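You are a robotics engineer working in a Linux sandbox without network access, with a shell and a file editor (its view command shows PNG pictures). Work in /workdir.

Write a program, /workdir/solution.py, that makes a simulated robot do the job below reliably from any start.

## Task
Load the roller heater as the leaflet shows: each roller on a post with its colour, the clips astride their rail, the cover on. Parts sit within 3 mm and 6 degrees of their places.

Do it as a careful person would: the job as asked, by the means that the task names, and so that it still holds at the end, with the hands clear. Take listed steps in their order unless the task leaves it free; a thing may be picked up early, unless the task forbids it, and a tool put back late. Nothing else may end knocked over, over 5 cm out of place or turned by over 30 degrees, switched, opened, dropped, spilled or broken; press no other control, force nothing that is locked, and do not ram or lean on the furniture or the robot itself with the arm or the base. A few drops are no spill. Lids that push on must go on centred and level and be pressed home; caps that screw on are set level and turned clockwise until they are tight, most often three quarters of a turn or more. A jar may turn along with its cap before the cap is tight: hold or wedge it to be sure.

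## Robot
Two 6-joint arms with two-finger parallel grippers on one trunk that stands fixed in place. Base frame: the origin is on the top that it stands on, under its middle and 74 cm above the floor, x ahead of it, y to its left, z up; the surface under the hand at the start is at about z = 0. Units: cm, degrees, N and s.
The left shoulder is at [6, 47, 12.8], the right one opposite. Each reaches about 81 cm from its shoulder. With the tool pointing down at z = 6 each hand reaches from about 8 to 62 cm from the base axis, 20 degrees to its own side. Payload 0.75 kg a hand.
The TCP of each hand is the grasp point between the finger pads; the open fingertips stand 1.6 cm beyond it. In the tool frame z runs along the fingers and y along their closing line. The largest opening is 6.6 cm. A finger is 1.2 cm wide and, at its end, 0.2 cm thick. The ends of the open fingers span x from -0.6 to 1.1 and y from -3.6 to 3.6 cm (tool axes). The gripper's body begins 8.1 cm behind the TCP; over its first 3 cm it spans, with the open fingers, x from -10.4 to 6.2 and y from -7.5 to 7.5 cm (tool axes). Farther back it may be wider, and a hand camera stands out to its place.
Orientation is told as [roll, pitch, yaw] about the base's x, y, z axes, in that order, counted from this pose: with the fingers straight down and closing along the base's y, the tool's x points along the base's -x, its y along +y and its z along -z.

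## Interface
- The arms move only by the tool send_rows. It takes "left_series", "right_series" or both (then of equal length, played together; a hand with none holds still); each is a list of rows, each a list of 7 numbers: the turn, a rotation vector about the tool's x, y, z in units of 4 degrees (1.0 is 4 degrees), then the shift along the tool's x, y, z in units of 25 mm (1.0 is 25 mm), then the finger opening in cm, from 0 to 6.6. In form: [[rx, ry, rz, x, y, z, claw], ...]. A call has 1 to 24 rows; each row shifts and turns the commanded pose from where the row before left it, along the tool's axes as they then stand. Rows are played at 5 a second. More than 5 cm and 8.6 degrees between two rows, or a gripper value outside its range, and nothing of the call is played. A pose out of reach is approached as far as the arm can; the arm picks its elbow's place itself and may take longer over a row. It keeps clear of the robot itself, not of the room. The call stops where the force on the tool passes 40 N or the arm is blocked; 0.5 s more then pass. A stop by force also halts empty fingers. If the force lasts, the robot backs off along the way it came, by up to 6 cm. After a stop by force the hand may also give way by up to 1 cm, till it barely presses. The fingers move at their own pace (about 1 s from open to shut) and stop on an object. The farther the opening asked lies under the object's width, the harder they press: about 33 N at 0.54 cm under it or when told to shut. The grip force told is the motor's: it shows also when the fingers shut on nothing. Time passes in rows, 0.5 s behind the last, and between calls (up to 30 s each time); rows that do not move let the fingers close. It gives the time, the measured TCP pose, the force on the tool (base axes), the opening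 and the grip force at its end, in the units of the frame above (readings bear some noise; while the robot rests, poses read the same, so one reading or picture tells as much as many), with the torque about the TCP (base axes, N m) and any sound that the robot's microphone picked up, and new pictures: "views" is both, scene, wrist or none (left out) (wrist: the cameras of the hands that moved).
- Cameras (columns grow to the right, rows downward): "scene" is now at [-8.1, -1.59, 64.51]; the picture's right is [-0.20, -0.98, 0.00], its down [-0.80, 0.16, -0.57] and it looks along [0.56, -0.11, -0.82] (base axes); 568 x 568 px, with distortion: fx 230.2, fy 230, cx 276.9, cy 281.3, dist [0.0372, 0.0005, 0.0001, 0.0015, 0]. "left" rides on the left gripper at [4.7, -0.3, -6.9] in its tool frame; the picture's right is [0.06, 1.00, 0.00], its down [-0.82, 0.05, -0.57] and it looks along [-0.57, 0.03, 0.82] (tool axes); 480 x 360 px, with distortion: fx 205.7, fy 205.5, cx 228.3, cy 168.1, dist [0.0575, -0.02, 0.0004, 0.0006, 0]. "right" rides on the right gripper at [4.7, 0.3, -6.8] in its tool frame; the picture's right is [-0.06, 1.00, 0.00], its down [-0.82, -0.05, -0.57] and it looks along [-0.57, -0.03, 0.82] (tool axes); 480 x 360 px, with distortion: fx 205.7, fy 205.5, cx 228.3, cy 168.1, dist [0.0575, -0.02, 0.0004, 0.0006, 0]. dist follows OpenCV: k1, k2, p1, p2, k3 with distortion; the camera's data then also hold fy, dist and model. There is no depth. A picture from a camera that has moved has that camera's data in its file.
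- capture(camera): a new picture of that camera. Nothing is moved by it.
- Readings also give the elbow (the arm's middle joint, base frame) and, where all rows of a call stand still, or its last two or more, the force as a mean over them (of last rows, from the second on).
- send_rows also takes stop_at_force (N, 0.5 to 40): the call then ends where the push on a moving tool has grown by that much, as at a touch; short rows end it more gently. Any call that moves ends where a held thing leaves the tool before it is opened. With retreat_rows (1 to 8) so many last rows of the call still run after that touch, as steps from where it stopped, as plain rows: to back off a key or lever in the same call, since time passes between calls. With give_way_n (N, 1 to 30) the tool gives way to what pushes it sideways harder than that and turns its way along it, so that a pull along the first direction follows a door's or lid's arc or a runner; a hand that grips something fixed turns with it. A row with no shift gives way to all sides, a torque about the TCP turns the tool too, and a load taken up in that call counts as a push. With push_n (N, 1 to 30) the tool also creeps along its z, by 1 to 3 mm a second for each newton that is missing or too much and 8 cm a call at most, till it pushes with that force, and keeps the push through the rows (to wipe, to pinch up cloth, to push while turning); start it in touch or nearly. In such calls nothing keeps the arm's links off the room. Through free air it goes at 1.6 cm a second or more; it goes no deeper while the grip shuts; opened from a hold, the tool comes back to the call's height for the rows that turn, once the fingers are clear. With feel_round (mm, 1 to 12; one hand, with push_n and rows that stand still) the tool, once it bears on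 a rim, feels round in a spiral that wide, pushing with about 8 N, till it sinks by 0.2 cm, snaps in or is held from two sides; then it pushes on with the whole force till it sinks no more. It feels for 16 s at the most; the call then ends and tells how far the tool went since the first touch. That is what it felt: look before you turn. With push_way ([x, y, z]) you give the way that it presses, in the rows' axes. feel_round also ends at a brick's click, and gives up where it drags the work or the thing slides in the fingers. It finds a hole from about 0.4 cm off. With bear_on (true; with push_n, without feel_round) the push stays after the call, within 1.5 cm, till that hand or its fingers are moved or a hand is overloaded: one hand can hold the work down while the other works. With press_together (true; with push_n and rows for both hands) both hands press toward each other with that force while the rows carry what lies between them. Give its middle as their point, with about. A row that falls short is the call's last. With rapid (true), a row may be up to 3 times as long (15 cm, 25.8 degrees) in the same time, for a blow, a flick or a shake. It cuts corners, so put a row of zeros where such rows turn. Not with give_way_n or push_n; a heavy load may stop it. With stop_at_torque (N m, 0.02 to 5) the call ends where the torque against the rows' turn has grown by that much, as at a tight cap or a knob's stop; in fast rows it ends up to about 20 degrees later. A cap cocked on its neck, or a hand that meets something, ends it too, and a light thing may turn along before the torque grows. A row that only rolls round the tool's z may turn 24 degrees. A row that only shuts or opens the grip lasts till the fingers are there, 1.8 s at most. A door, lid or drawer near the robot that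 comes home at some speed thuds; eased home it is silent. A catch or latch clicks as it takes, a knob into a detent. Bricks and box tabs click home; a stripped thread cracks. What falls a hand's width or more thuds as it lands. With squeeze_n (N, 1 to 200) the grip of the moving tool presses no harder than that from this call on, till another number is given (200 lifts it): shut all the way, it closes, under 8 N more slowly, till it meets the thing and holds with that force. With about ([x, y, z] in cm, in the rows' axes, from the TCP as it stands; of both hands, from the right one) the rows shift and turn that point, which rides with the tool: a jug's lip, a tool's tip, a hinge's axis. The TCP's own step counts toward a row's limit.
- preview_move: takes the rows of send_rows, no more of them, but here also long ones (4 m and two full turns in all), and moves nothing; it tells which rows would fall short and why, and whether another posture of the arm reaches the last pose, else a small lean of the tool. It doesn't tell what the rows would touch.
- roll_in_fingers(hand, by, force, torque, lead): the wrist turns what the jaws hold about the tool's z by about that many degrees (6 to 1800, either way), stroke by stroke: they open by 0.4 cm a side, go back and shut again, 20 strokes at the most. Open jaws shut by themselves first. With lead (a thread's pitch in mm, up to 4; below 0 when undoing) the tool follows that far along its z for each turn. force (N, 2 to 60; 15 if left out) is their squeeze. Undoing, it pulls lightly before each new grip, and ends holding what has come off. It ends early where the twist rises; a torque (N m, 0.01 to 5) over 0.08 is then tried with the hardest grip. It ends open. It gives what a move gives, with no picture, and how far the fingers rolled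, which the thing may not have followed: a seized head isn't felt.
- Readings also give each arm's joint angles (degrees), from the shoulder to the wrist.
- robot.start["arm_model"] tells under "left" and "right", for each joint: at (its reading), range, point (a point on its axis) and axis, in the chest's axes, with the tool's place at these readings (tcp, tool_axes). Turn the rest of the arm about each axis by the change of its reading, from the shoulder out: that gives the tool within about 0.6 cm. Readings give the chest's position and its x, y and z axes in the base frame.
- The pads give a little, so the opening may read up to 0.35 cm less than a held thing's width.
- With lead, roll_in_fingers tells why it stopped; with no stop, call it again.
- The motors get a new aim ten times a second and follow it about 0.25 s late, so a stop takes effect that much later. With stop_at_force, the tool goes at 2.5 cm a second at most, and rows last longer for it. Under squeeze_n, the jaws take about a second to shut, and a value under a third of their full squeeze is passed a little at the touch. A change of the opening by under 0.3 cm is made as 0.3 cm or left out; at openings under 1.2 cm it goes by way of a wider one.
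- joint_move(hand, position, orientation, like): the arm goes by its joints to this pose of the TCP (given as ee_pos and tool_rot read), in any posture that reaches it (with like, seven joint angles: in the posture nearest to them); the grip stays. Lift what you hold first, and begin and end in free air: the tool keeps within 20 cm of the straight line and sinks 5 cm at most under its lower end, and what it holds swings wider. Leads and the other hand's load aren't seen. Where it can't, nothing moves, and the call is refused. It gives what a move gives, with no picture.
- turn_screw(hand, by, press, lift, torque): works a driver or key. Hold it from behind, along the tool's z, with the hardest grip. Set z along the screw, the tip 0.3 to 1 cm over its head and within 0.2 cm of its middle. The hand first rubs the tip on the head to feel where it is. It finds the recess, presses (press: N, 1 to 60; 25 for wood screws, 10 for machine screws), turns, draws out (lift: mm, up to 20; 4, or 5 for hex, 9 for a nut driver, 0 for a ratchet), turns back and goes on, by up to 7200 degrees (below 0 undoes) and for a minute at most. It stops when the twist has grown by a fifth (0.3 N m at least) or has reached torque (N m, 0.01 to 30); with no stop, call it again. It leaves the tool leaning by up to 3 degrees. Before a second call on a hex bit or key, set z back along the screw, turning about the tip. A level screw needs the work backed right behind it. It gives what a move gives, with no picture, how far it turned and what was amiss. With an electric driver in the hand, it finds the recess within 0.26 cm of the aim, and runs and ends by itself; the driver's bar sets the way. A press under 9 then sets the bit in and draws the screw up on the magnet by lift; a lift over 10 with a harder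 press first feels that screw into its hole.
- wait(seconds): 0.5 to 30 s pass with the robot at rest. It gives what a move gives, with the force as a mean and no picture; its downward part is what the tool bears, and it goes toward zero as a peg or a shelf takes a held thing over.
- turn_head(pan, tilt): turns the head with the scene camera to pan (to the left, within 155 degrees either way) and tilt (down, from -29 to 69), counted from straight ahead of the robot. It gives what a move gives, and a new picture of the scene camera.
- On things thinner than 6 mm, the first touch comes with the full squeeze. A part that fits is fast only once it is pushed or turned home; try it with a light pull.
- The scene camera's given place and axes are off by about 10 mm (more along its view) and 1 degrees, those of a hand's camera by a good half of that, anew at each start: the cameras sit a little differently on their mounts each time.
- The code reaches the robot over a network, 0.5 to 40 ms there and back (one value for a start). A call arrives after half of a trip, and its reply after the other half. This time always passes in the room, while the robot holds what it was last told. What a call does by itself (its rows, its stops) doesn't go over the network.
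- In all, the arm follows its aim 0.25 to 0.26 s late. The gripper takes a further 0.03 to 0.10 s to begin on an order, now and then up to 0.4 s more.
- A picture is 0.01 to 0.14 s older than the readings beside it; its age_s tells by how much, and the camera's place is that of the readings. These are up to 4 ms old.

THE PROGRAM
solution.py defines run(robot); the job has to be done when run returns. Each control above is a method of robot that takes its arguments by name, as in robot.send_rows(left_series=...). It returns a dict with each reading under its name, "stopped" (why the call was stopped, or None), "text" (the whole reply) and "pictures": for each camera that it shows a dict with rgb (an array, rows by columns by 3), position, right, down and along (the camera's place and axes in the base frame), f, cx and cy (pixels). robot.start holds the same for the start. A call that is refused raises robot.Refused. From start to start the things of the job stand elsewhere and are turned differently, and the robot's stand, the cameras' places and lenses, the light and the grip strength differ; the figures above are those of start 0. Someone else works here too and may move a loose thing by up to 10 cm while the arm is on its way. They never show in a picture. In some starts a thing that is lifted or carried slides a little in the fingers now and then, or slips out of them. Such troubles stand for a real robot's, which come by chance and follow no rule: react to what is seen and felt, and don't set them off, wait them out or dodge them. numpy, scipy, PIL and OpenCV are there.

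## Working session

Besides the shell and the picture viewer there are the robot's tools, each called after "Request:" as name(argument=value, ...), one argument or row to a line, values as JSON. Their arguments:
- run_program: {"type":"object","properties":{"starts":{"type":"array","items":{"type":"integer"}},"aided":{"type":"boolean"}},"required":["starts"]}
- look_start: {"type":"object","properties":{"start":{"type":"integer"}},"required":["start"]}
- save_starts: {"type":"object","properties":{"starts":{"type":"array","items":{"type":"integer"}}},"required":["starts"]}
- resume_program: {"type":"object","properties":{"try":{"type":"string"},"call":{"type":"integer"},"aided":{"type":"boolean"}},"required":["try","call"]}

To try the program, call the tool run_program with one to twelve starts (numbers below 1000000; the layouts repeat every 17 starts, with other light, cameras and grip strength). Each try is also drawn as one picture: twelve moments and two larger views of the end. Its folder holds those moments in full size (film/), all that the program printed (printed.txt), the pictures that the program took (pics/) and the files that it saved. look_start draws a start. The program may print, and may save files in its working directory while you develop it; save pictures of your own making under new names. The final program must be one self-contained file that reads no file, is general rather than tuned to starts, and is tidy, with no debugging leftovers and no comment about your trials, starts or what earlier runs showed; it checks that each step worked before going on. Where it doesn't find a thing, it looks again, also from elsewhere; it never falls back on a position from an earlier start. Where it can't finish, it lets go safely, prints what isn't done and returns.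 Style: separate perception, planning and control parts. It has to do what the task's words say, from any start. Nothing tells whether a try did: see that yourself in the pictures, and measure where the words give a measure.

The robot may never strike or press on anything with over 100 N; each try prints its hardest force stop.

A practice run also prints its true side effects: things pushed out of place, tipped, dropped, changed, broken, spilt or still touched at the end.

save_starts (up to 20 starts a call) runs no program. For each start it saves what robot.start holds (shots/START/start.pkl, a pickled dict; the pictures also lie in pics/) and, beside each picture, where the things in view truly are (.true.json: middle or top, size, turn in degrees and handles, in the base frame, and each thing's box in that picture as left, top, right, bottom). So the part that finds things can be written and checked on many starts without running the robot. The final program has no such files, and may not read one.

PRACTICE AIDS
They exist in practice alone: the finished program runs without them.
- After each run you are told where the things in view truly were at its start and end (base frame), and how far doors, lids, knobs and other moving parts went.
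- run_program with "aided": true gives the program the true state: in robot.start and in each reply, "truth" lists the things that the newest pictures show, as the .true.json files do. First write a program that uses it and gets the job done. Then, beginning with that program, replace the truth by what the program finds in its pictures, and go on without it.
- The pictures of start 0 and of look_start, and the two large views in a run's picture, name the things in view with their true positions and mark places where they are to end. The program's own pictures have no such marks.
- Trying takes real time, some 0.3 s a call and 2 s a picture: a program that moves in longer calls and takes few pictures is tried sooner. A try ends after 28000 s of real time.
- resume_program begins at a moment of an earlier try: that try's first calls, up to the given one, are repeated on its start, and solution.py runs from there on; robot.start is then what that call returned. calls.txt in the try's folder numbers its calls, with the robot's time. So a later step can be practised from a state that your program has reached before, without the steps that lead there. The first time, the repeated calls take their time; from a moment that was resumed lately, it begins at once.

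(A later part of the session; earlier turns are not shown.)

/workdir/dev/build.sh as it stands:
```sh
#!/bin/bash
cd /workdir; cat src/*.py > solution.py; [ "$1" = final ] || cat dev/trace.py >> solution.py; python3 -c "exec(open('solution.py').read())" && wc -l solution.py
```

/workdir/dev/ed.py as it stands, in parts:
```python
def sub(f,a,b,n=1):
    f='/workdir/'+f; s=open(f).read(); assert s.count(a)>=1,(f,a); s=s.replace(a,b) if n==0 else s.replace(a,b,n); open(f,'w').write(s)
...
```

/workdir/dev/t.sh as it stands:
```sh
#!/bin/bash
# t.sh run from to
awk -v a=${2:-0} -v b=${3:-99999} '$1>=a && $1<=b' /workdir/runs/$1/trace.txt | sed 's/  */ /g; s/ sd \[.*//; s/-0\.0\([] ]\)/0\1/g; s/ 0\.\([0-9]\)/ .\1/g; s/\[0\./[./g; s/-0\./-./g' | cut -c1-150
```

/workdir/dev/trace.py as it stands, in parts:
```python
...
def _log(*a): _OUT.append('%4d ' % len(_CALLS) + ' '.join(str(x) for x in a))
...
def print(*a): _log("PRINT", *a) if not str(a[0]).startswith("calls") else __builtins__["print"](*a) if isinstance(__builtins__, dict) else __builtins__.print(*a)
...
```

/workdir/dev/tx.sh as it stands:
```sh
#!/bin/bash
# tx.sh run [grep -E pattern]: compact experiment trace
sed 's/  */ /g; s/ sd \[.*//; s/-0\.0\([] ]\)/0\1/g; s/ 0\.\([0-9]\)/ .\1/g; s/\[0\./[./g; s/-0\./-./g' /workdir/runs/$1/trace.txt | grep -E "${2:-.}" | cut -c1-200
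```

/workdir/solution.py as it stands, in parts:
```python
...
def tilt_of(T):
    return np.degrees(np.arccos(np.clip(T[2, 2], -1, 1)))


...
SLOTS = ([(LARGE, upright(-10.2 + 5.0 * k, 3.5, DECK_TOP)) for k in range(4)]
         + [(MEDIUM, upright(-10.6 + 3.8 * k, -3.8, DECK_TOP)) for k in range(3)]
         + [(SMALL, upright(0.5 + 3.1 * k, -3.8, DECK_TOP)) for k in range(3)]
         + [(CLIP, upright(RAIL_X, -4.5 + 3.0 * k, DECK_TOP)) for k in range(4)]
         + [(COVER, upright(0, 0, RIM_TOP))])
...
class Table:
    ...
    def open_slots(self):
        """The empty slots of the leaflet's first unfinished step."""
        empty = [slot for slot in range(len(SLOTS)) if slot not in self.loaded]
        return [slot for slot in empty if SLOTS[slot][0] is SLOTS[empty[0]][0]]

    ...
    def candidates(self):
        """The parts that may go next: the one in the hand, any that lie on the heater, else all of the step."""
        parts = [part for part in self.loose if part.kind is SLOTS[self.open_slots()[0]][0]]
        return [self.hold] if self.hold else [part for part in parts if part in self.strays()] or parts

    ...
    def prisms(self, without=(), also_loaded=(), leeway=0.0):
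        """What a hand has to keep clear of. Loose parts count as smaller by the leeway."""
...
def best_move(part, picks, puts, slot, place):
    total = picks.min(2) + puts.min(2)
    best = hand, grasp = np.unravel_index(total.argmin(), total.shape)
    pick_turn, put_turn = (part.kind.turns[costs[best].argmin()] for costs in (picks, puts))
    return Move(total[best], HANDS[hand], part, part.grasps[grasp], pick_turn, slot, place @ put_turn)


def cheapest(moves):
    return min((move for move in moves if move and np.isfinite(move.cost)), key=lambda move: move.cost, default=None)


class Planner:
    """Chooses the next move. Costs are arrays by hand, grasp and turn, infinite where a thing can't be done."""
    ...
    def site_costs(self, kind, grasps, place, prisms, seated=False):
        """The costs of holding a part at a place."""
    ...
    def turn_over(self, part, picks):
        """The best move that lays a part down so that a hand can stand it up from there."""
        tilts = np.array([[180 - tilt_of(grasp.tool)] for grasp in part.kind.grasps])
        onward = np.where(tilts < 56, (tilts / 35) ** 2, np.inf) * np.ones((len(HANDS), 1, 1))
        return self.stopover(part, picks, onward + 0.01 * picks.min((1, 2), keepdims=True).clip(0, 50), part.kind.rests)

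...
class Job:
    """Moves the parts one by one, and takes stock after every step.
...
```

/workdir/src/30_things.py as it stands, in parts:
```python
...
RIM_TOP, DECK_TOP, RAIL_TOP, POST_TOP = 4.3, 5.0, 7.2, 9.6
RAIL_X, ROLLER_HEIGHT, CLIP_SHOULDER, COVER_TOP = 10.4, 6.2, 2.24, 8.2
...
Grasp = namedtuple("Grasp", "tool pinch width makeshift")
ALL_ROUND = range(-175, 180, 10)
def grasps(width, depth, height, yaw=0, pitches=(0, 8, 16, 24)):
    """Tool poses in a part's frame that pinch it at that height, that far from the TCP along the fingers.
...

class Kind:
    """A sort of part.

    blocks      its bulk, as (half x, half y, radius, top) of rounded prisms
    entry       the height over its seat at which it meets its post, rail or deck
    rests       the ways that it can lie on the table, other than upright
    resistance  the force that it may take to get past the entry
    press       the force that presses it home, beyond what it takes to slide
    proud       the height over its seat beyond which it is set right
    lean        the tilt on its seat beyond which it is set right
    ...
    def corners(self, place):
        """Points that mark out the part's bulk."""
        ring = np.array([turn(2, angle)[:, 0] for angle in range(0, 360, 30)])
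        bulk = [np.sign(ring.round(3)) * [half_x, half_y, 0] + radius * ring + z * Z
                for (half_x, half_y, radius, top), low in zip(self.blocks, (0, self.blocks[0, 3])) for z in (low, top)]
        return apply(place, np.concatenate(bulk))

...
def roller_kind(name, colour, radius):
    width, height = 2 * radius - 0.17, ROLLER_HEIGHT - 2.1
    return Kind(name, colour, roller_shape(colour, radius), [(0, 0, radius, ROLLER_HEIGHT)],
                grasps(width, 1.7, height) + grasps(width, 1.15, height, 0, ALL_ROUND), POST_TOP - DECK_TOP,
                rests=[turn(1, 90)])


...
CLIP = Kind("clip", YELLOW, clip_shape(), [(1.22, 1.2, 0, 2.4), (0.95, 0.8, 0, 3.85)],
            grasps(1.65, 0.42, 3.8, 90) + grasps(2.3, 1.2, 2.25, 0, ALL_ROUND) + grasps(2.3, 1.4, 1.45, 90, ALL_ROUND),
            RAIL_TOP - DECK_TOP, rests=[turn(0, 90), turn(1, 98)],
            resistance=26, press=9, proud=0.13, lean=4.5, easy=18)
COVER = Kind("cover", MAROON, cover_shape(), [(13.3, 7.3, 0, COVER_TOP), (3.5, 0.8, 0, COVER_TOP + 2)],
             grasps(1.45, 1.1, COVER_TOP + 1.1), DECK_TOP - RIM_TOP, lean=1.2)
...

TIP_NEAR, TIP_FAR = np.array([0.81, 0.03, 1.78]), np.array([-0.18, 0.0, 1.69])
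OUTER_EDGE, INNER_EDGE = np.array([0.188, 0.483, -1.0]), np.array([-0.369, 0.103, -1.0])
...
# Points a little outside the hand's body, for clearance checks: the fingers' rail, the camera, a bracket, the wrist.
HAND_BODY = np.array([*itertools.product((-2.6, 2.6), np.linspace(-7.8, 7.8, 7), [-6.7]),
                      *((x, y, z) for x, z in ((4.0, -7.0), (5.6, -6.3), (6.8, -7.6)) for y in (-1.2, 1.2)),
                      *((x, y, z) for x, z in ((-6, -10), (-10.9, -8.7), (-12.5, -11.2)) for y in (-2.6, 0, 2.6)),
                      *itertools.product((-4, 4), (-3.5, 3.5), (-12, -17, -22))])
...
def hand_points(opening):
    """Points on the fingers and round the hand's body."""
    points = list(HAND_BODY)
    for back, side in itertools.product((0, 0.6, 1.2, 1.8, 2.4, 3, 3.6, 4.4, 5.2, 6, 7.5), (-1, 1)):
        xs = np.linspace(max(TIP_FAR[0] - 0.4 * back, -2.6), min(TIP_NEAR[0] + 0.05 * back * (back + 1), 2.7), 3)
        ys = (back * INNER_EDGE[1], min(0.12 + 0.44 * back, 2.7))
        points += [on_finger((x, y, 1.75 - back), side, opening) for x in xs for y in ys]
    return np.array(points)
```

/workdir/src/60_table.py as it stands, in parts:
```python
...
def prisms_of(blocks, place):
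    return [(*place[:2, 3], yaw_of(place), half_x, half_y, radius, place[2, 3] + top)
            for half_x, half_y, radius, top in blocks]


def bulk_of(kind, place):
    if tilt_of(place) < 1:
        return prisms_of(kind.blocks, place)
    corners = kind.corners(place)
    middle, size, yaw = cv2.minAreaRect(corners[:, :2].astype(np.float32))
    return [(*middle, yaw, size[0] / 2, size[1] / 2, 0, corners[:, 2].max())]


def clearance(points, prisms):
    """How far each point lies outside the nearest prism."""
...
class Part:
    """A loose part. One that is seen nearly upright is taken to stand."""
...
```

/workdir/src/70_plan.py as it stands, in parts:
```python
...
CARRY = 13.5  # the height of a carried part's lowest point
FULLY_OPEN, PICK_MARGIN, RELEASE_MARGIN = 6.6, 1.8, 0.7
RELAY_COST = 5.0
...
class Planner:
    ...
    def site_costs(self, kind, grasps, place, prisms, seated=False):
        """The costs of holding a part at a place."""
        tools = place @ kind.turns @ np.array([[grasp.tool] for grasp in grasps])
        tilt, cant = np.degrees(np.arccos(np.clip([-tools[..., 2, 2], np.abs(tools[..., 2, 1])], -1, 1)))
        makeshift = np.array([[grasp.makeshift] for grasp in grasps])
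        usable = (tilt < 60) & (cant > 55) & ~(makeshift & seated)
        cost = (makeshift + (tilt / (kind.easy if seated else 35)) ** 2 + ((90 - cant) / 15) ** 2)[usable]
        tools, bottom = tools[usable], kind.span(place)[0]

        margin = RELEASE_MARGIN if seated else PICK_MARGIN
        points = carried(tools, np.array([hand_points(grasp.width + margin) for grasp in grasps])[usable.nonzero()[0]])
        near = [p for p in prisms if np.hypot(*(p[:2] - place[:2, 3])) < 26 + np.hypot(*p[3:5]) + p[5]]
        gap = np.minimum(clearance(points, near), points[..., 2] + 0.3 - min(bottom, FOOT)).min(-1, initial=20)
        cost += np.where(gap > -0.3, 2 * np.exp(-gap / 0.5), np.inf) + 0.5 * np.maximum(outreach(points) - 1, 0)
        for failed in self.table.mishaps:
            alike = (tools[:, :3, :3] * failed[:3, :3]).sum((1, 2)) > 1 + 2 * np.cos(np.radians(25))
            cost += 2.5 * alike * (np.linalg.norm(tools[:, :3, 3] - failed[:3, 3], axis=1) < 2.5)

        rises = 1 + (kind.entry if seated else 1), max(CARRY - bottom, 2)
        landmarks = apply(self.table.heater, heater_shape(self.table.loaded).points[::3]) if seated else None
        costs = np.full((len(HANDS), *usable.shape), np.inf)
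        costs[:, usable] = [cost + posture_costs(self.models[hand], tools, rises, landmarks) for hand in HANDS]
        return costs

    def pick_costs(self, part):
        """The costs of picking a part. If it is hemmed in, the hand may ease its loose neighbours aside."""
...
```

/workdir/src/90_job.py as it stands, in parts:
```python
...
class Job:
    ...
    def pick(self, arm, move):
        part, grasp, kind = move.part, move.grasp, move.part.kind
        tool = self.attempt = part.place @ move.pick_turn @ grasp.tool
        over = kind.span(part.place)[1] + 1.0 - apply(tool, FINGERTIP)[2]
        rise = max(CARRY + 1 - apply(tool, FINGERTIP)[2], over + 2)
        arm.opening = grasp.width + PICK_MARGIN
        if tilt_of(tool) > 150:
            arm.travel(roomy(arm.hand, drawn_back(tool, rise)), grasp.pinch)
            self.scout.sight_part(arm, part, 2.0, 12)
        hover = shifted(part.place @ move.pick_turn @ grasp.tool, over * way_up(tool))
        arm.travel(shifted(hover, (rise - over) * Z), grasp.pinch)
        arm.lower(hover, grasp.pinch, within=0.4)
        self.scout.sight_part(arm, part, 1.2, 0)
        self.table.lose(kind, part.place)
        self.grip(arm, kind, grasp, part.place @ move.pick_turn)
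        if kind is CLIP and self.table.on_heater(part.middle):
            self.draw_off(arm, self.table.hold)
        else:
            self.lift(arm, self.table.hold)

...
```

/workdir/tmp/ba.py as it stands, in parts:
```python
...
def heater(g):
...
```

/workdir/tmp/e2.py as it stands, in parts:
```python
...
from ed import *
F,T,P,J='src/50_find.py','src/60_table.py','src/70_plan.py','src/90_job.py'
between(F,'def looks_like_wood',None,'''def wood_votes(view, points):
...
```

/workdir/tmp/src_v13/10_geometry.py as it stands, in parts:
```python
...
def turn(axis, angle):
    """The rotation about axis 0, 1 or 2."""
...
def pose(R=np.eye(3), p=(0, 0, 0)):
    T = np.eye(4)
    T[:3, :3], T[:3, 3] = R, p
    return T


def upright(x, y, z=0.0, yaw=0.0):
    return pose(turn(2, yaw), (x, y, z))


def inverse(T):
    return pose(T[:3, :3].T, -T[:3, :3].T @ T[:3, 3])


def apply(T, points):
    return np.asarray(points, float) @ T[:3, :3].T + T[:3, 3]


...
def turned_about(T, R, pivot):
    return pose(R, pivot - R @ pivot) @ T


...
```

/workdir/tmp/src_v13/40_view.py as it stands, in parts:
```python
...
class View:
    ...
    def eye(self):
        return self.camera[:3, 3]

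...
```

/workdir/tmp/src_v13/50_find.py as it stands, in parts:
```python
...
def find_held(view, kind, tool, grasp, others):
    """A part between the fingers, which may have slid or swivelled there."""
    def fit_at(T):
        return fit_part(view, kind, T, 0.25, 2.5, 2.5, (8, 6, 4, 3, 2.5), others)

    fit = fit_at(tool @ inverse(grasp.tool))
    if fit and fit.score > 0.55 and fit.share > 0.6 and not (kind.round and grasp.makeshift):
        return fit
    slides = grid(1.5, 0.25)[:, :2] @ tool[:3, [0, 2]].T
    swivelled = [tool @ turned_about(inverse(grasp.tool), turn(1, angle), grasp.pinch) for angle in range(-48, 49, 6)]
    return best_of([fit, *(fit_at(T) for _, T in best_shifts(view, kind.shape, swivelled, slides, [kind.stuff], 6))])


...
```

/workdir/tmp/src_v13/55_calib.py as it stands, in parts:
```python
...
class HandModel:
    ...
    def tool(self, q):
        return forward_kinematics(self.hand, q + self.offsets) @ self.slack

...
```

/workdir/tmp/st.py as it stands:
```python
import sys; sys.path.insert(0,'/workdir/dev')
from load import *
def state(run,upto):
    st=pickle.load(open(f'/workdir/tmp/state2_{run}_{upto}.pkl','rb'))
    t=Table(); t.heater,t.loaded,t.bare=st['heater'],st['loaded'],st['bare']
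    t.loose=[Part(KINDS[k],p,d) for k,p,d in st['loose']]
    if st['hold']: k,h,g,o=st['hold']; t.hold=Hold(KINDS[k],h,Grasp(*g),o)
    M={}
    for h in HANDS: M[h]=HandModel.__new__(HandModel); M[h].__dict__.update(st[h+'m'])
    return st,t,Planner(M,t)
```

```bash
cd /workdir && python3 - <<'E'
import sys; sys.path.insert(0,'dev')
from ed import *
f='src/30_things.py'
sub(f,'''class Kind:
    """A sort''','''def lengthwise_grasps(length, pitches):
    """Makeshift grasps on the top and the foot of a part that lies too near to something for any other."""
    return [Grasp(pose(turn(0, roll), length / 2 * Z) @ grasp.tool, grasp.pinch, length - 0.15, True)
            for roll in (-90, 90) for grasp in grasps(length, 1.25, 0, 0, pitches)]


def is_lengthwise(grasp):
    return abs(grasp.tool[2, 1]) > 0.9


class Kind:
    """A sort''')
sub(f,'''                grasps(width, 1.7, height) + grasps(width, 1.15, height, 0, ALL_ROUND), POST_TOP - DECK_TOP,
                rests=[turn(1, 90)])''','''                grasps(width, 1.7, height) + grasps(width, 1.15, height, 0, ALL_ROUND)
                + lengthwise_grasps(ROLLER_HEIGHT, [0]), POST_TOP - DECK_TOP, rests=[turn(1, 90)])''')
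sub(f,'''grasps(2.3, 1.4, 1.45, 90, ALL_ROUND),
            RAIL_TOP - DECK_TOP, rests''','''grasps(2.3, 1.4, 1.45, 90, ALL_ROUND)
            + lengthwise_grasps(3.85, range(-90, 90, 10)), RAIL_TOP - DECK_TOP, rests''')
sub(f,"*itertools.product((-2.6, 2.6), np.linspace(-7.8, 7.8, 7), [-6.7]),","*itertools.product(np.linspace(-2.6, 2.6, 4), np.linspace(-7.8, 7.8, 10), [-6.7]),")
sub(f,'''    """Points on the fingers and round the hand's body."""
    points = list(HAND_BODY)''','''    """Points on the fingers and round the hand's body."""
    points, opening = list(HAND_BODY), min(opening, FULLY_OPEN)''')
sub(f,'''TIP_NEAR, TIP_FAR = np.array''','''FULLY_OPEN = 6.6
TIP_NEAR, TIP_FAR = np.array''')
sub('src/70_plan.py',"FULLY_OPEN, PICK_MARGIN, RELEASE_MARGIN = 6.6, 1.8, 0.7","PICK_MARGIN, RELEASE_MARGIN = 1.8, 0.7")
sub('src/70_plan.py','''        makeshift = np.array([[grasp.makeshift] for grasp in grasps])
        usable = (tilt < 60) & (cant > 55) & ~(makeshift & seated)
        cost = (makeshift + (tilt''','''        awkward = np.array([[grasp.makeshift + 4.0 * is_lengthwise(grasp)] for grasp in grasps])
        usable = (tilt < 60) & (cant > 55) & (seated * awkward == 0)
        cost = (awkward + (tilt''')
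sub('src/50_find.py','''    swivelled = [tool @ turned_about(inverse(grasp.tool), turn(1, angle), grasp.pinch) for angle in range(-48, 49, 6)]
''','''    angles = [0] if kind.round and is_lengthwise(grasp) else range(-48, 49, 6)
    swivelled = [tool @ turned_about(inverse(grasp.tool), turn(1, angle), grasp.pinch) for angle in angles]
''')
sub('src/90_job.py',"arm.opening = grasp.width + PICK_MARGIN","arm.opening = min(grasp.width + PICK_MARGIN, FULLY_OPEN)")
E
grep -n "FULLY_OPEN" src/*.py | cut -c1-120; ls tmp/state2_*; cat > tmp/cover1.py <<'E'
from st import *
rng=np.random.default_rng(0)
def study(run,upto,kind,loaded,n=60,on_heater=False):
    st,t,P=state(run,upto); t.loaded=frozenset(loaded); t.hold=None
    others=[p for p in t.loose if p.kind is COVER]; res=Counter(); bad=[]
    while sum(res.values())<n:
        rest=kind.rests[rng.integers(len(kind.rests))]
        yaw=rng.choice([rng.uniform(0,360),90*rng.integers(4)])
        place=upright(*rng.uniform(-1,1,2)*(19,13),0,yaw)@rest
        box=prisms_of([(13.5,7.5,0,5)],np.eye(4)); g=clearance(kind.corners(place)*[1,1,0],box).min()
        if not 0<g<3: continue
        part=Part(kind,t.heater@place)
        if clearance(kind.corners(part.place),[b for o in others for b in bulk_of(o.kind,o.place)]).min()<.3: continue
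        t.loose=others+[part]; c=P.pick_costs(part)
        k=np.unravel_index(c.argmin(),c.shape)
        r='none' if not np.isfinite(c.min()) else 'length' if is_lengthwise(kind.grasps[k[1]]) else 'plain'
        res[r]+=1
        if r=='none': bad.append((*apply(place,kind.shape.middle)[:2].round(1).tolist(),round(yaw),round(float(g),1)))
    print(kind.name,len(loaded),dict(res),bad[:7])
for kind,loaded in ((LARGE,range(2)),(MEDIUM,range(5)),(SMALL,range(8)),(CLIP,range(11))):
    study('045_start132',631,kind,loaded)
E
cd tmp; time python3 cover1.py
```

```text
src/30_things.py:174:FULLY_OPEN = 6.6
src/30_things.py:211:    points, opening = list(HAND_BODY), min(opening, FULLY_OPEN)
src/70_plan.py:106:    q, points = model.joints(tools), carried(tools, hand_points(FULLY_OPEN))
src/80_arm.py:38:        self.robot, self.hand, self.opening = robot, hand, FULLY_OPEN
src/80_arm.py:238:        self.opening = min(opening, FULLY_OPEN)
src/90_job.py:39:        arm.opening = FULLY_OPEN
src/90_job.py:257:        arm.opening = min(grasp.width + PICK_MARGIN, FULLY_OPEN)
tmp/state2_016_start35_219.pkl
tmp/state2_018_start48_421.pkl
tmp/state2_024_start61_422.pkl
tmp/state2_033_start78_583.pkl
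tmp/state2_040_start110_775.pkl
tmp/state2_045_start132_631.pkl
large purple roller 2 {'plain': 51, 'length': 9} []
medium pink roller 5 {'plain': 51, 'length': 9} []
small green roller 8 {'plain': 49, 'length': 10, 'none': 1} [(-12.1, -8.9, 0, 0.3)]
clip 11 {'plain': 28, 'none': 9, 'length': 23} [(-16.5, -6.6, 285, 0.9), (-16.4, -11.2, 0, 2.5), (-11.6, -11.0, 270, 2.2), (-18.1, -7.6, 0, 2.5), (-11.0, 10.2, 163, 0.9), (-12.7, 9.6, 241, 0.1), (-15.5, -10.2, 270, 1.5)]
real	0m11.680s
user	0m11.508s
sys	0m0.266s
```

```bash
cd /workdir && wc -l runs/046_start132/calls.txt; head -3 runs/046_start132/calls.txt | cut -c1-200; tail -1 runs/046_start132/calls.txt | cut -c1-200; python3 dev/mkresume.py 046_start132 173 2>&1 | tail -1
```

```text
900 runs/046_start132/calls.txt
1 3.2 s send_rows
2 6.8 s send_rows
3 7.9 s turn_head
900 1215.9 s send_rows
resume at call 173 loaded [0, 1, 2, 3, 4, 5, 6, 7, 8, 9, 10, 11, 12]
```

Request:
resume_program(
  try="046_start132",
  call=804,
)

```text
start 132: the program ran to its end; ended at 1195 s after 143 calls; force stops 0; side effects: none; picture: runs/047_start132/film.png
truly, at the start (base frame, cm): roller heater middle [32.7, 0.8, 4.8], turned 148.0 degrees; large roller middle [46.1, 33.2, 3.7], turned -39.0 degrees; large roller middle [40.3, 22.5, 3.7], turned 6.0 degrees; large roller middle [32.8, 29.0, 3.7], turned -90.0 degrees; large roller middle [26.3, 36.5, 3.7], turned -90.0 degrees; medium roller middle [49.4, 26.3, 3.7], turned 44.0 degrees; medium roller middle [35.8, 37.0, 3.7], turned -90.0 degrees; medium roller middle [24.3, 18.0, 3.7], turned -179.0 degrees; small roller middle [40.8, 40.3, 3.7], turned -95.0 degrees; small roller middle [47.0, 18.6, 3.7], turned 167.0 degrees; small roller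 middle [23.3, 26.2, 3.7], turned -173.0 degrees; roller clip middle [25.7, -26.4, 2.5], turned -2.0 degrees; roller clip middle [33.3, -21.5, 2.5], turned 4.0 degrees; roller clip middle [26.9, -33.9, 2.5], turned -94.0 degrees; roller clip middle [23.9, -42.9, 2.5], turned -45.0 degrees; clear roller cover middle [43.4, -32.5, 5.7], turned -90.0 degrees
truly, at the end (base frame, cm): roller heater middle [32.7, 0.8, 4.8], turned 147.0 degrees; large roller middle [31.0, -2.2, 8.1], turned -40.0 degrees; large roller middle [26.8, 0.4, 8.1], turned -37.0 degrees; large roller middle [39.4, -7.6, 8.1], turned 131.0 degrees; large roller middle [35.2, -4.9, 8.1], turned 180.0 degrees; medium roller middle [40.5, 0.3, 8.1], turned 11.0 degrees; medium roller middle [37.2, 2.4, 8.1], turned -173.0 degrees; medium roller middle [43.7, -1.6, 8.1], turned -175.0 degrees; small roller middle [34.4, 4.2, 8.1], turned -115.0 degrees; small roller middle [29.0, 7.6, 8.1], turned 176.0 degrees; small roller middle [31.7, 5.9, 8.1], turned 164.0 degrees; roller clip middle [23.2, 5.2, 6.9], turned -34.0 degrees; roller clip middle [21.6, 2.7, 7.0], turned -32.0 degrees; roller clip middle [24.8, 7.7, 6.9], turned 147.0 degrees; roller clip middle [26.3, 10.2, 6.9], turned -33.0 degrees; clear roller cover middle [32.8, 0.8, 9.4], turned -33.0 degrees
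calls 143 |
```

```bash
cd /workdir && cat > dev/lie.py <<'E'


_STAGE = Counter()
_nm = Planner.next_move
def _next(self):
    t = self.table; kind = SLOTS[t.open_slots()[0]][0]
    if not kind.round or _STAGE[kind] >= 2: return _nm(self)
    if _STAGE[kind] == 0:
        part, picks = min(((p, self.pick_costs(p)) for p in t.candidates()), key=lambda o: o[1].min())
        m = self.turn_over(part, picks); _log('LAY', m and m.cost)
        return m or _nm(self)
    part = t.hold or next((p for p in t.candidates() if tilt_of(p.place) > 45), None)
    if not part: return _nm(self)
    picks = self.pick_costs(part)
    if not t.hold: picks = np.where(np.array([is_lengthwise(g) for g in part.grasps])[None, :, None], picks, np.inf)
    moves = []
    for x, side, flip in itertools.product((-8, -4, 0, 4, 8), (-1, 1), (0, 180)):
        place = t.heater @ upright(x, side * (7.5 + kind.blocks[0, 2] + 0.4), 0, flip) @ kind.rests[0]
        if clearance(kind.corners(place), [b for p in t.loose if p is not part for b in bulk_of(p.kind, p.place)]).min() > 1:
            moves.append(best_move(part, picks, self.site_costs(kind, part.grasps, place, t.prisms([part])), None, place))
    m = cheapest(moves); _log('BESIDE', m and m.cost)
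    return m or _nm(self)
Planner.next_move = _next
_pd = Job.put_down
def _put(self, arm, hold, place):
    _pd(self, arm, hold, place); _STAGE[hold.kind] += 1
Job.put_down = _put
E
grep -n "def _log" -A3 dev/trace.py; dev/build.sh; cat dev/lie.py >> solution.py
```

```text
7:def _log(*a): _OUT.append('%4d ' % len(_CALLS) + ' '.join(str(x) for x in a))
8-def _r(v, n=2): return '[' + ' '.join('%.*f' % (n, x) for x in np.ravel(v)) + ']'
9-def _tw(T): x = to_twist(T); return _r(np.degrees(x[:3]), 1) + _r(x[3:])
10-class _Proxy:
2338 solution.py
```

Request:
run_program(
  starts=[134,128],
)

```text
start 134: the program ran to its end; ended at 1287 s after 1016 calls; force stops 1, the hardest at 41 N; side effects: none; picture: runs/048_start134/film.png
truly, at the start (base frame, cm): roller heater middle [29.2, -0.3, 4.8], turned -91.0 degrees; large roller middle [47.0, 38.6, 3.7], turned 67.0 degrees; large roller middle [41.8, 13.5, 3.1], turned 60.0 degrees; large roller middle [32.8, 29.0, 3.7], turned -90.0 degrees; large roller middle [26.3, 36.5, 3.7], turned -90.0 degrees; medium roller middle [47.9, 31.4, 3.7], turned -173.0 degrees; medium roller middle [35.8, 37.0, 3.7], turned -90.0 degrees; medium roller middle [27.7, 28.4, 3.7], turned 161.0 degrees; small roller middle [47.1, 20.8, 3.7], turned -90.0 degrees; small roller middle [41.1, 34.3, 3.7], turned -129.0 degrees; small roller middle [24.7, 21.3, 3.7], turned 133.0 degrees; roller clip middle [23.4, -20.8, 2.5], turned 63.0 degrees; roller clip middle [30.9, -24.0, 2.5], turned -105.0 degrees; roller clip middle [26.8, -35.5, 2.5], turned -90.0 degrees; roller clip middle [26.8, -41.5, 2.5], turned -90.0 degrees; clear roller cover middle [43.4, -32.5, 5.7], turned -90.0 degrees
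truly, at the end (base frame, cm): roller heater middle [29.1, -0.3, 4.8], turned -91.0 degrees; large roller middle [32.7, 4.8, 8.1], turned 47.0 degrees; large roller middle [32.8, 9.8, 8.1], turned 47.0 degrees; large roller middle [32.6, -0.2, 8.1], turned -117.0 degrees; large roller middle [32.5, -5.2, 8.1], turned -122.0 degrees; medium roller middle [25.4, 2.7, 8.1], turned 177.0 degrees; medium roller middle [25.5, 6.5, 8.1], turned -134.0 degrees; medium roller middle [25.6, 10.3, 8.1], turned -160.0 degrees; small roller middle [25.3, -0.7, 8.1], turned -132.0 degrees; small roller middle [25.2, -7.0, 8.1], turned -67.0 degrees; small roller middle [25.3, -3.8, 8.1], turned 73.0 degrees; roller clip middle [27.5, -10.7, 7.0], turned 89.0 degrees; roller clip middle [24.6, -10.6, 6.9], turned -92.0 degrees; roller clip middle [33.5, -10.8, 6.9], turned -90.0 degrees; roller clip middle [30.5, -10.7, 6.9], turned -91.0 degrees; clear roller cover middle [29.1, -0.4, 9.4], turned -91.0 degrees
calls 1016 | 243 SETBACK a large purple roller is not where it was | 442 SETBACK a medium pink roller has moved | 450 SETBACK a medium pink roller is not where it was | 692 SETBACK a small green roller has moved | 695 SETBACK the left arm stopped short: out of reach | 765 SETBACK a clip has moved | 823 SETBACK a clip has moved | 978 SETBACK the right arm stopped short: stopped (right hand): the force on the tool passe

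start 128: the program ran to its end; ended at 1582 s after 1134 calls; force stops 0; side effects: none; picture: runs/048_start128/film.png
truly, at the start (base frame, cm): roller heater middle [24.3, -14.8, 4.8], turned 9.0 degrees; large roller middle [47.7, 24.7, 3.7], turned -102.0 degrees; large roller middle [27.3, 3.9, 3.1], turned 96.0 degrees; large roller middle [27.9, 19.7, 3.7], turned -7.0 degrees; large roller middle [28.1, 28.4, 3.7], turned -102.0 degrees; medium roller middle [46.0, 16.4, 3.7], turned -102.0 degrees; medium roller middle [37.5, 26.9, 3.7], turned -102.0 degrees; medium roller middle [31.5, -1.5, 3.1], turned 16.0 degrees; small roller middle [43.7, 10.1, 3.7], turned -129.0 degrees; small roller middle [42.6, 21.7, 3.7], turned -98.0 degrees; small roller middle [40.0, 0.6, 3.1], turned -27.0 degrees; roller clip middle [24.1, -31.8, 2.5], turned -125.0 degrees; roller clip middle [32.0, -37.5, 2.5], turned -153.0 degrees; roller clip middle [19.2, -54.2, 1.9], turned -88.0 degrees; roller clip middle [24.9, -41.9, 2.5], turned -11.0 degrees; clear roller cover middle [43.4, -42.5, 5.7], turned -90.0 degrees
truly, at the end (base frame, cm): roller heater middle [24.3, -14.8, 4.8], turned 9.0 degrees; large roller middle [23.5, -11.4, 8.1], turned -149.0 degrees; large roller middle [18.6, -12.2, 8.1], turned 48.0 degrees; large roller middle [13.7, -12.9, 8.1], turned 10.0 degrees; large roller middle [28.5, -10.6, 8.1], turned -129.0 degrees; medium roller middle [21.9, -19.0, 8.1], turned -83.0 degrees; medium roller middle [18.2, -19.6, 8.1], turned -11.0 degrees; medium roller middle [14.4, -20.2, 8.1], turned 46.0 degrees; small roller middle [25.4, -18.5, 8.1], turned 151.0 degrees; small roller middle [31.6, -17.5, 8.1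], turned 74.0 degrees; small roller middle [28.4, -18.0, 8.1], turned -28.0 degrees; roller clip middle [33.9, -8.7, 6.9], turned 9.0 degrees; roller clip middle [35.3, -17.6, 6.9], turned 9.0 degrees; roller clip middle [34.8, -14.7, 6.9], turned 9.0 degrees; roller clip middle [34.3, -11.6, 6.9], turned 9.0 degrees; clear roller cover middle [24.2, -14.8, 9.4], turned -171.0 degrees
calls 1134 | 60 SETBACK a large purple roller is not where it was | 77 SETBACK a large purple roller is not where it was | 80 SETBACK the left arm stopped short: out of reach | 109 SETBACK a large purple roller has moved | 217 SETBACK a large purple roller has moved | 527 SETBACK a medium pink roller has moved | 606 SETBACK the small green roller has shifted in the hand | 788 SETBACK a small green roller is not where it was | 791 SETBACK the left arm stopped short: out of reach
```

```bash
cd /workdir && dev/tx.sh 048_start134 "SETB|STOP|fallen|PLAN.*(pitch 90|tilt 9|pitch 1[0-9][0-9])|fingers .0 -> (6|5)" | cut -c1-170; echo; dev/tx.sh 048_start128 "SETB|STOP|fallen|PLAN.*(pitch 90|tilt 9|pitch 1[0-9][0-9])|fingers .0 -> (6|5)" | cut -c1-170; dev/t.sh 048_start134 965 985 | cut -c1-170
```

```text
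 82 fingers .0 -> 5.95
 206 PLAN ('right', 'large purple roller', '[19.3 3.7 1.8]', 'grasp', 40, 'pitch 90', 'slot', None, '[10.6 -12.0 1.9]', 'tilt 90', 'cost 20.5')
 222 fingers .0 -> 5.94
 223 PLAN ('right', 'large purple roller', 'held', 'grasp', 0, 'pitch 90', 'slot', None, '[10.6 -12.0 1.9]', 'tilt 90', 'cost 14.8')
 243 SETBACK a large purple roller is not where it was
 253 fallen large purple roller 4 near [13.1 -14.3 1.8] ('[16.06 -11.05 2.00]', 'z', '[.70 -.71 .05]', 'x', '[.04 -.02 -1.00]')
 355 fingers .0 -> 6.04
 440 PLAN ('left', 'medium pink roller', '[19.9 7.6 1.5]', 'grasp', 40, 'pitch 90', 'slot', None, '[16.6 10.0 1.4]', 'tilt 90', 'cost 21.5')
 442 SETBACK a medium pink roller has moved
 450 SETBACK a medium pink roller is not where it was
 460 fallen medium pink roller 4 near [16.7 7.8 1.8] None
 468 fallen medium pink roller 4 near [15.2 17.4 1.8] ('[15.80 17.75 1.59]', 'z', '[-.35 .94 -.06]', 'x', '[.02 -.06 -1.00]')
 567 fingers .0 -> 6.14
 657 PLAN ('left', 'small green roller', '[19.9 -.3 1.0]', 'grasp', 41, 'pitch 90', 'slot', None, '[36.6 50.0 1.1]', 'tilt 90', 'cost 22.3')
 671 fingers .0 -> 6.2
 672 PLAN ('left', 'small green roller', 'held', 'grasp', 0, 'pitch 90', 'slot', None, '[36.6 50.0 1.1]', 'tilt 90', 'cost 16.1')
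 692 SETBACK a small green roller has moved
 695 SETBACK the left arm stopped short: out of reach
 765 SETBACK a clip has moved
 823 SETBACK a clip has moved
 978 STOPPED stopped (right hand): the force on the tool passed its limit at 41 N (the readings are from after the stop); the commanded pose is now the measured one
 978 SETBACK the right arm stopped short: stopped (right hand): the force on the tool passed its limit at 41 N (the readings are from after the stop); the commanded pose 

 53 fallen large purple roller 4 near [27.8 4.0 1.8] ('[27.29 4.09 3.37]', 'z', '[.00 -.00 1.00]', 'x', '[1.00 .00 -.00]')
 60 SETBACK a large purple roller is not where it was
 70 fallen large purple roller 4 near [27.3 4.1 1.8] None
 77 SETBACK a large purple roller is not where it was
 80 SETBACK the left arm stopped short: out of reach
 109 SETBACK a large purple roller has moved
 124 fingers .0 -> 5.97
 213 PLAN ('right', 'large purple roller', '[14.8 -6.5 1.8]', 'grasp', 41, 'pitch 90', 'slot', None, '[20.6 .0 1.9]', 'tilt 90', 'cost 20.3')
 217 SETBACK a large purple roller has moved
 218 PLAN ('left', 'large purple roller', '[14.2 -5.4 2.0]', 'grasp', 13, 'pitch 85', 'slot', None, '[14.6 .0 1.9]', 'tilt 90', 'cost 15.6')
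 234 PLAN ('left', 'large purple roller', 'held', 'grasp', 0, 'pitch 85', 'slot', None, '[16.6 8.0 1.9]', 'tilt 90', 'cost 10.8')
 334 fallen large purple roller 4 near [28.0 3.8 1.8] ('[27.22 4.11 3.38]', 'z', '[.01 -.01 1.00]', 'x', '[1.00 -.00 -.01]')
 409 fingers .0 -> 6.03
 524 PLAN ('left', 'medium pink roller', '[14.9 -6.9 1.4]', 'grasp', 41, 'pitch 90', 'slot', None, '[42.6 36.0 1.4]', 'tilt 90', 'cost 20.8')
 527 SETBACK a medium pink roller has moved
 606 SETBACK the small green roller has shifted in the hand
 635 fingers .0 -> 6.15
 752 PLAN ('left', 'small green roller', '[19.0 -6.6 1.1]', 'grasp', 40, 'pitch 90', 'slot', None, '[42.6 40.0 1.1]', 'tilt 90', 'cost 21.5')
 767 fingers .0 -> 6.18
 768 PLAN ('left', 'small green roller', 'held', 'grasp', 0, 'pitch 90', 'slot', None, '[42.6 40.0 1.1]', 'tilt 90', 'cost 15.5')
 788 SETBACK a small green roller is not where it was
 791 SETBACK the left arm stopped short: out of reach
 814 fallen small green roller 4 near [42.6 35.8 1.8] ('[42.17 35.36 1.19]', 'z', '[-.71 -.71 .01]', 'x', '[.71 -.71 .01]')
 965 go r [24.31 -10.74 6.92] miss [-.3 0 -.2] [-.01 -.02 -.06] b0.5 P6.3 L[-.09 .18 -.36] F [0 7 19] w 1.59
 966 go r [24.30 -10.76 6.90] miss [-.2 0 0] [-.00 -.00 -.23] b0.5 P7.0 L[-.07 -.09 -.15] F [-7 -10 12] w 1.59
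 967 go r [24.31 -10.75 6.90] miss [-.2 .1 .4] [-.01 -.01 -.25] b0.5 P9.9 L[-.02 -.09 .35] F [-0 1 20] w 1.59
 968 go r [24.30 -10.78 6.69] miss [0 .2 .1] [.00 .02 -.04] b0.5 P12.9 L[.08 .08 .26] F [1 4 20] w 1.59
 969 go r [24.28 -10.83 6.20] miss [.3 .0 -.1] [.02 .07 .24] b0.5 P13.4 L[.06 .20 .02] F [-2 -1 8] w 1.59
 969 pressed to 26 N, left -.12 miss [.02 .07] push 10 max 13
 970 go r [24.26 -10.72 6.06] miss [.2 -.4 -.2] [.04 -.04 -.11] b0.5 P10.5 L[-.09 -.51 -.53] F [-8 -15 14] w 1.59
 971 go r [24.29 -10.76 5.70] miss [-.1 -.1 .0] [.01 -.00 .10] b0.5 P11.8 L[-.08 .19 -.07] F [3 7 21] w 1.59
 972 go r [24.29 -10.77 5.62] miss [-.4 .1 .1] [.01 .01 -.17] b0.5 P10.5 L[-.02 .25 .06] F [-5 -11 15] w 1.59
 973 go r [24.30 -10.75 5.46] miss [.2 .2 -.2] [.00 -.01 -.09] b0.5 P12.6 L[.17 -.17 .10] F [-6 -12 15] w 1.59
 974 go r [24.28 -10.75 5.36] miss [.0 -.1 .1] [.02 -.00 -.04] b0.5 P13.8 L[-.05 -.12 .00] F [0 4 23] w 1.59
 974 pressed to 26 N, left .04 miss [.02 -.00] push 14 max 14
 975 go r [24.28 -10.77 5.12] miss [-.3 -.1 .1] [.02 .01 -.01] b0.5 P14.2 L[-.08 .25 .01] F [2 6 27] w 1.59
 976 go r [24.28 -10.78 5.12] miss [-.2 .0 .3] [.02 .02 -.25] b0.5 P14.3 L[-.02 -.03 .21] F [-8 -17 16] w 1.59
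 977 go r [24.28 -10.78 5.12] miss [-.1 .0 .5] [.02 .02 -.25] b0.5 P17.5 L[.00 -.13 .44] F [-8 -17 25] w 1.59
 978 STOPPED stopped (right hand): the force on the tool passed its limit at 41 N (the readings are from after the stop); the commanded pose is now th
 978 SETBACK the right arm stopped short: stopped (right hand): the force on the tool passed its limit at 41 N (the readings are from after the stop);
 978 PRINT the right arm stopped short: stopped (right hand): the force on the tool passed its limit at 41 N (the readings are from after the stop); t
 978 RECOVER
 979 fingers .0 -> 1.59
 980 fingers 2.29 -> 2.26
 981 go r [24.76 -10.51 15.26] miss [-1.5 .6 .3] [-.13 -.24 -.76] b0.0 F [-0 -1 -8] w 2.27
 982 CHECK_SEATED
 983 fit heater 143/152 s0.00 at [28.93 -.38 .03] yaw -91.0 tilt .1 d [.1 .1 0][-.05 -.03 .03]
 983 fit clip 80/90 s0.84 at [24.26 -10.70 5.03] yaw -91.2 tilt 1.8 d [-1.4 -1.2 -.2][-.01 .02 .02]
 983 SEEN 10 [-1.4 -1.2 -.2][-.01 .02 .02] eye [-.1 -.3 .9]
 984 go r [31.10 -19.03 15.87] miss [-.5 .4 .3] [-.03 -.18 -.37] b0.0 F [8 10 2] w 6.58
 985 fit heater 136/141 s0.00 at [28.90 -.42 .06] yaw -90.9 tilt .1 d [.1 .0 .1][-.02 -.06 .06]
 985 fit clip 148/161 s0.92 at [24.30 -10.79 5.08] yaw -91.4 tilt 1.0 d [-1.0 .2 -.5][.04 .07 .03]
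 985 SEEN 10 [-1.0 .2 -.5][.04 .07 .03] eye [.7 .1 .7]
 985 SITS 10 [-1.3 -.6 -.1][-.02 .05 -.05] n 2 felt None
 985 PLAN ('right', 'cover', '[43.2 -32.6 9.6]', 'grasp', 1, 'pitch 8', 'slot', 14, '[.0 .0 4.3]', 'tilt 0', 'cost 1.3')
 985 PICK
```

```bash
cd /workdir && dev/t.sh 048_start128 38 84 | grep -v "PRINT\|RECOVER" | cut -c1-190; dev/t.sh 048_start134 688 698 | cut -c1-170
```

```text
 38 go l [24.28 44.92 26.00] miss [-.1 .5 .4] [-.28 .08 .00] b0.0 F [9 -3 6] w 6.6
 39 go r [27.26 -23.82 26.11] miss [-.3 .5 .3] [-.15 -.19 -.11] b0.0 F [-6 -6 -5] w 6.6
 40 standing large purple roller [47.6 25.4]0.10
 40 standing clip [32.2 -37.3]0.04
 40 standing cover [43.6 -42.2]0.03
 41 go r [25.18 -42.47 26.15] miss [-.1 .4 -.3] [-.06 -.32 -.15] b0.0 F [7 2 4] w 6.6
 42 standing clip [19.5 -53.9]0.04 [32.2 -37.3]0.05 [25.2 -41.7]0.04 [24.3 -31.6]0.04 [19.5 -53.9]0.04
 43 go r [40.54 -28.03 26.33] miss [-.4 .7 .3] [-.05 .01 -.33] b0.0 F [-10 -6 -7] w 6.6
 44 standing medium pink roller [31.5 -1.6]0.05
 44 EXAMINE
 44 PARK
 45 go r [24.15 -44.90 26.05] miss [.1 .5 -.2] [-.15 -.10 -.05] b0.0 F [7 1 3] w 6.6
 46 go l [26.20 8.57 17.23] miss [.6 .2 -.3] [-.18 -.15 -.23] b0.0 F [-6 11 -4] w 6.6
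 48 go l [14.94 -2.75 17.13] miss [.7 -.3 .2] [.12 .16 -.13] b0.0 F [-0 24 -6] w 6.6
 50 go l [14.07 8.15 17.19] miss [.5 -.2 -.3] [.06 .20 -.19] b0.0 F [0 -14 2] w 6.6
 52 go l [38.60 13.65 17.23] miss [-.1 .5 -.2] [-.20 .01 -.23] b0.0 F [-9 7 -2] w 6.6
 53 fallen large purple roller 4 near [27.8 4.0 1.8] ('[27.29 4.09 3.37]', 'z', '[.00 -.00 1.00]', 'x', '[1.00 .00 -.00]')
 53 LAY 15.468667626603892
 53 PICK
 54 go l [27.42 3.92 15.33] miss [.5 -.3 .0] [-.13 .17 -.39] b0.0 F [5 -12 0] w 5.31
 55 go l [27.31 3.92 11.62] miss [.5 -.2 0] [-.02 .17 -.24] b0.0 F [1 -2 5] w 5.31
 56 go l [27.18 4.02 9.68] miss [.6 -.1 -.1] [.11 .07 .04] b0.1 F [1 -2 5] w 5.31
 57 go l [27.21 4.10 8.85] miss [-.1 -.1 .3] [.07 -.01 -.01] b0.1 F [-1 -2 5] w 5.31
 58 go l [27.33 4.15 8.15] miss [0 .2 .1] [-.04 -.06 -.00] b0.2 F [-1 -1 6] w 5.31
 59 go l [27.40 4.15 7.64] miss [-.2 .2 -.3] [-.11 -.06 .01] b0.3 F [1 -1 6] w 5.31
 60 find large purple roller NONE
 60 SETBACK a large purple roller is not where it was
 61 go l [27.34 3.52 14.88] miss [.5 -.1 .3] [.26 .31 -.38] b0.1 F [-0 -1 -8] w 5.31
 62 SURVEY
 62 EXAMINE
 63 go l [25.65 8.27 17.23] miss [.5 .6 .0] [-.15 .24 -.23] b0.0 F [-6 12 -4] w 6.6
 65 go l [14.52 -2.60 17.28] miss [.5 -.3 .3] [.02 .10 -.28] b0.0 F [-0 25 -7] w 6.6
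 67 go l [13.47 8.29 17.01] miss [.4 -.1 -.3] [.15 .16 -.01] b0.0 F [-0 -14 2] w 6.6
 69 go l [37.99 13.71 17.09] miss [-.1 .7 -.3] [-.10 .04 -.09] b0.0 F [-13 8 -3] w 6.6
 70 fallen large purple roller 4 near [27.3 4.1 1.8] None
 70 standing large purple roller [27.1 4.3]0.01
 70 LAY 15.52416732484545
 70 PICK
 71 go l [26.94 4.26 15.08] miss [.4 -.3 .3] [.17 .07 -.14] b0.0 F [2 -15 -1] w 5.31
 72 go l [26.98 4.20 11.95] miss [.6 -.2 0] [.13 .13 -.41] b0.0 F [-1 -2 5] w 5.31
 73 go l [27.04 4.27 10.17] miss [.4 -.1 -.1] [.07 .05 -.04] b0.4 F [-0 -2 5] w 5.31
 74 go l [27.10 4.38 9.28] miss [-.3 .2 .3] [.01 -.05 .05] b0.5 F [-0 -2 4] w 5.31
 75 go l [27.14 4.24 8.57] miss [0 0 .2] [-.03 .09 .01] b0.5 F [-0 -2 5] w 5.31
 76 go l [27.15 4.30 8.16] miss [0 0 .1] [-.04 .03 -.02] b0.4 F [1 -2 5] w 5.31
 77 find large purple roller NONE
 77 SETBACK a large purple roller is not where it was
 78 go l [27.43 4.06 14.64] miss [.2 -.3 .2] [.09 .19 -.14] b0.2 F [1 -3 -7] w 5.31
 79 SURVEY
 79 EXAMINE
 80 SETBACK the left arm stopped short: out of reach
 81 LAY 15.637800809461371
 81 PICK
 82 go l [27.69 19.03 15.04] miss [.6 -.4 .2] [.11 .22 -.10] b0.0 F [3 -11 0] w 5.31
 83 go l [27.68 19.11 11.70] miss [.6 -.2 .2] [.12 .14 -.18] b0.0 F [1 -2 5] w 5.31
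 84 go l [27.82 19.21 10.06] miss [.1 .1 -.1] [-.02 .04 -.05] b0.3 F [-1 -2 6] w 5.31
 688 go l [33.91 47.21 6.65] miss [.3 .4 -.3] [-.10 -.09 -.10] b0.1 F [2 -1 5] w 3.9
 689 go l [33.94 47.13 5.34] miss [-.3 .0 -.1] [-.13 -.01 .00] b0.2 F [2 -0 6] w 3.9
 690 go l [33.80 47.07 4.65] miss [.2 .2 .2] [.02 .05 -.00] b-.2 F [1 -2 7] w 3.9
 691 go l [33.77 47.15 3.94] miss [-.2 -.2 .0] [.05 -.03 .01] b0 F [2 -2 6] w 3.9
 692 find small green roller 68/77 s0.96 at [35.91 51.00 1.49] yaw 133.3 tilt 91.9 d [-1.6 1.4 0][1.29 -.24 -.12]
 692 SETBACK a small green roller has moved
 692 PRINT a small green roller has moved
 692 RECOVER
 693 go l [34.21 47.13 14.68] miss [.6 .3 .5] [-.09 .30 -.18] b0.2 F [0 2 -9] w 3.9
 694 PLAN ('left', 'small green roller', '[33.5 48.7 1.4]', 'grasp', 17, 'pitch 45', 'slot', None, '[14.0 4.0 .0]', 'tilt 0', 'cost 12.3')
 694 PICK
 695 SETBACK the left arm stopped short: out of reach
 695 PRINT the left arm stopped short: out of reach
 695 RECOVER
 696 PLAN ('left', 'small green roller', '[33.5 48.7 1.4]', 'grasp', 27, 'pitch 55', 'slot', None, '[16.0 -8.0 .0]', 'tilt 0', 'cost 14.6')
 696 PICK
 697 go l [33.11 48.05 15.30] miss [.5 .9 0] [-.19 .15 -.33] b0.0 F [-1 -2 -6] w 3.9
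 698 go l [33.06 48.25 9.60] miss [.4 .5 -.2] [-.14 -.06 -.20] b0.0 F [-0 -1 5] w 3.9
```

```bash
cd /workdir && cp -r src tmp/src_v14 && dev/build.sh && awk 'length>120' src/*.py | head
```

```text
2338 solution.py
```

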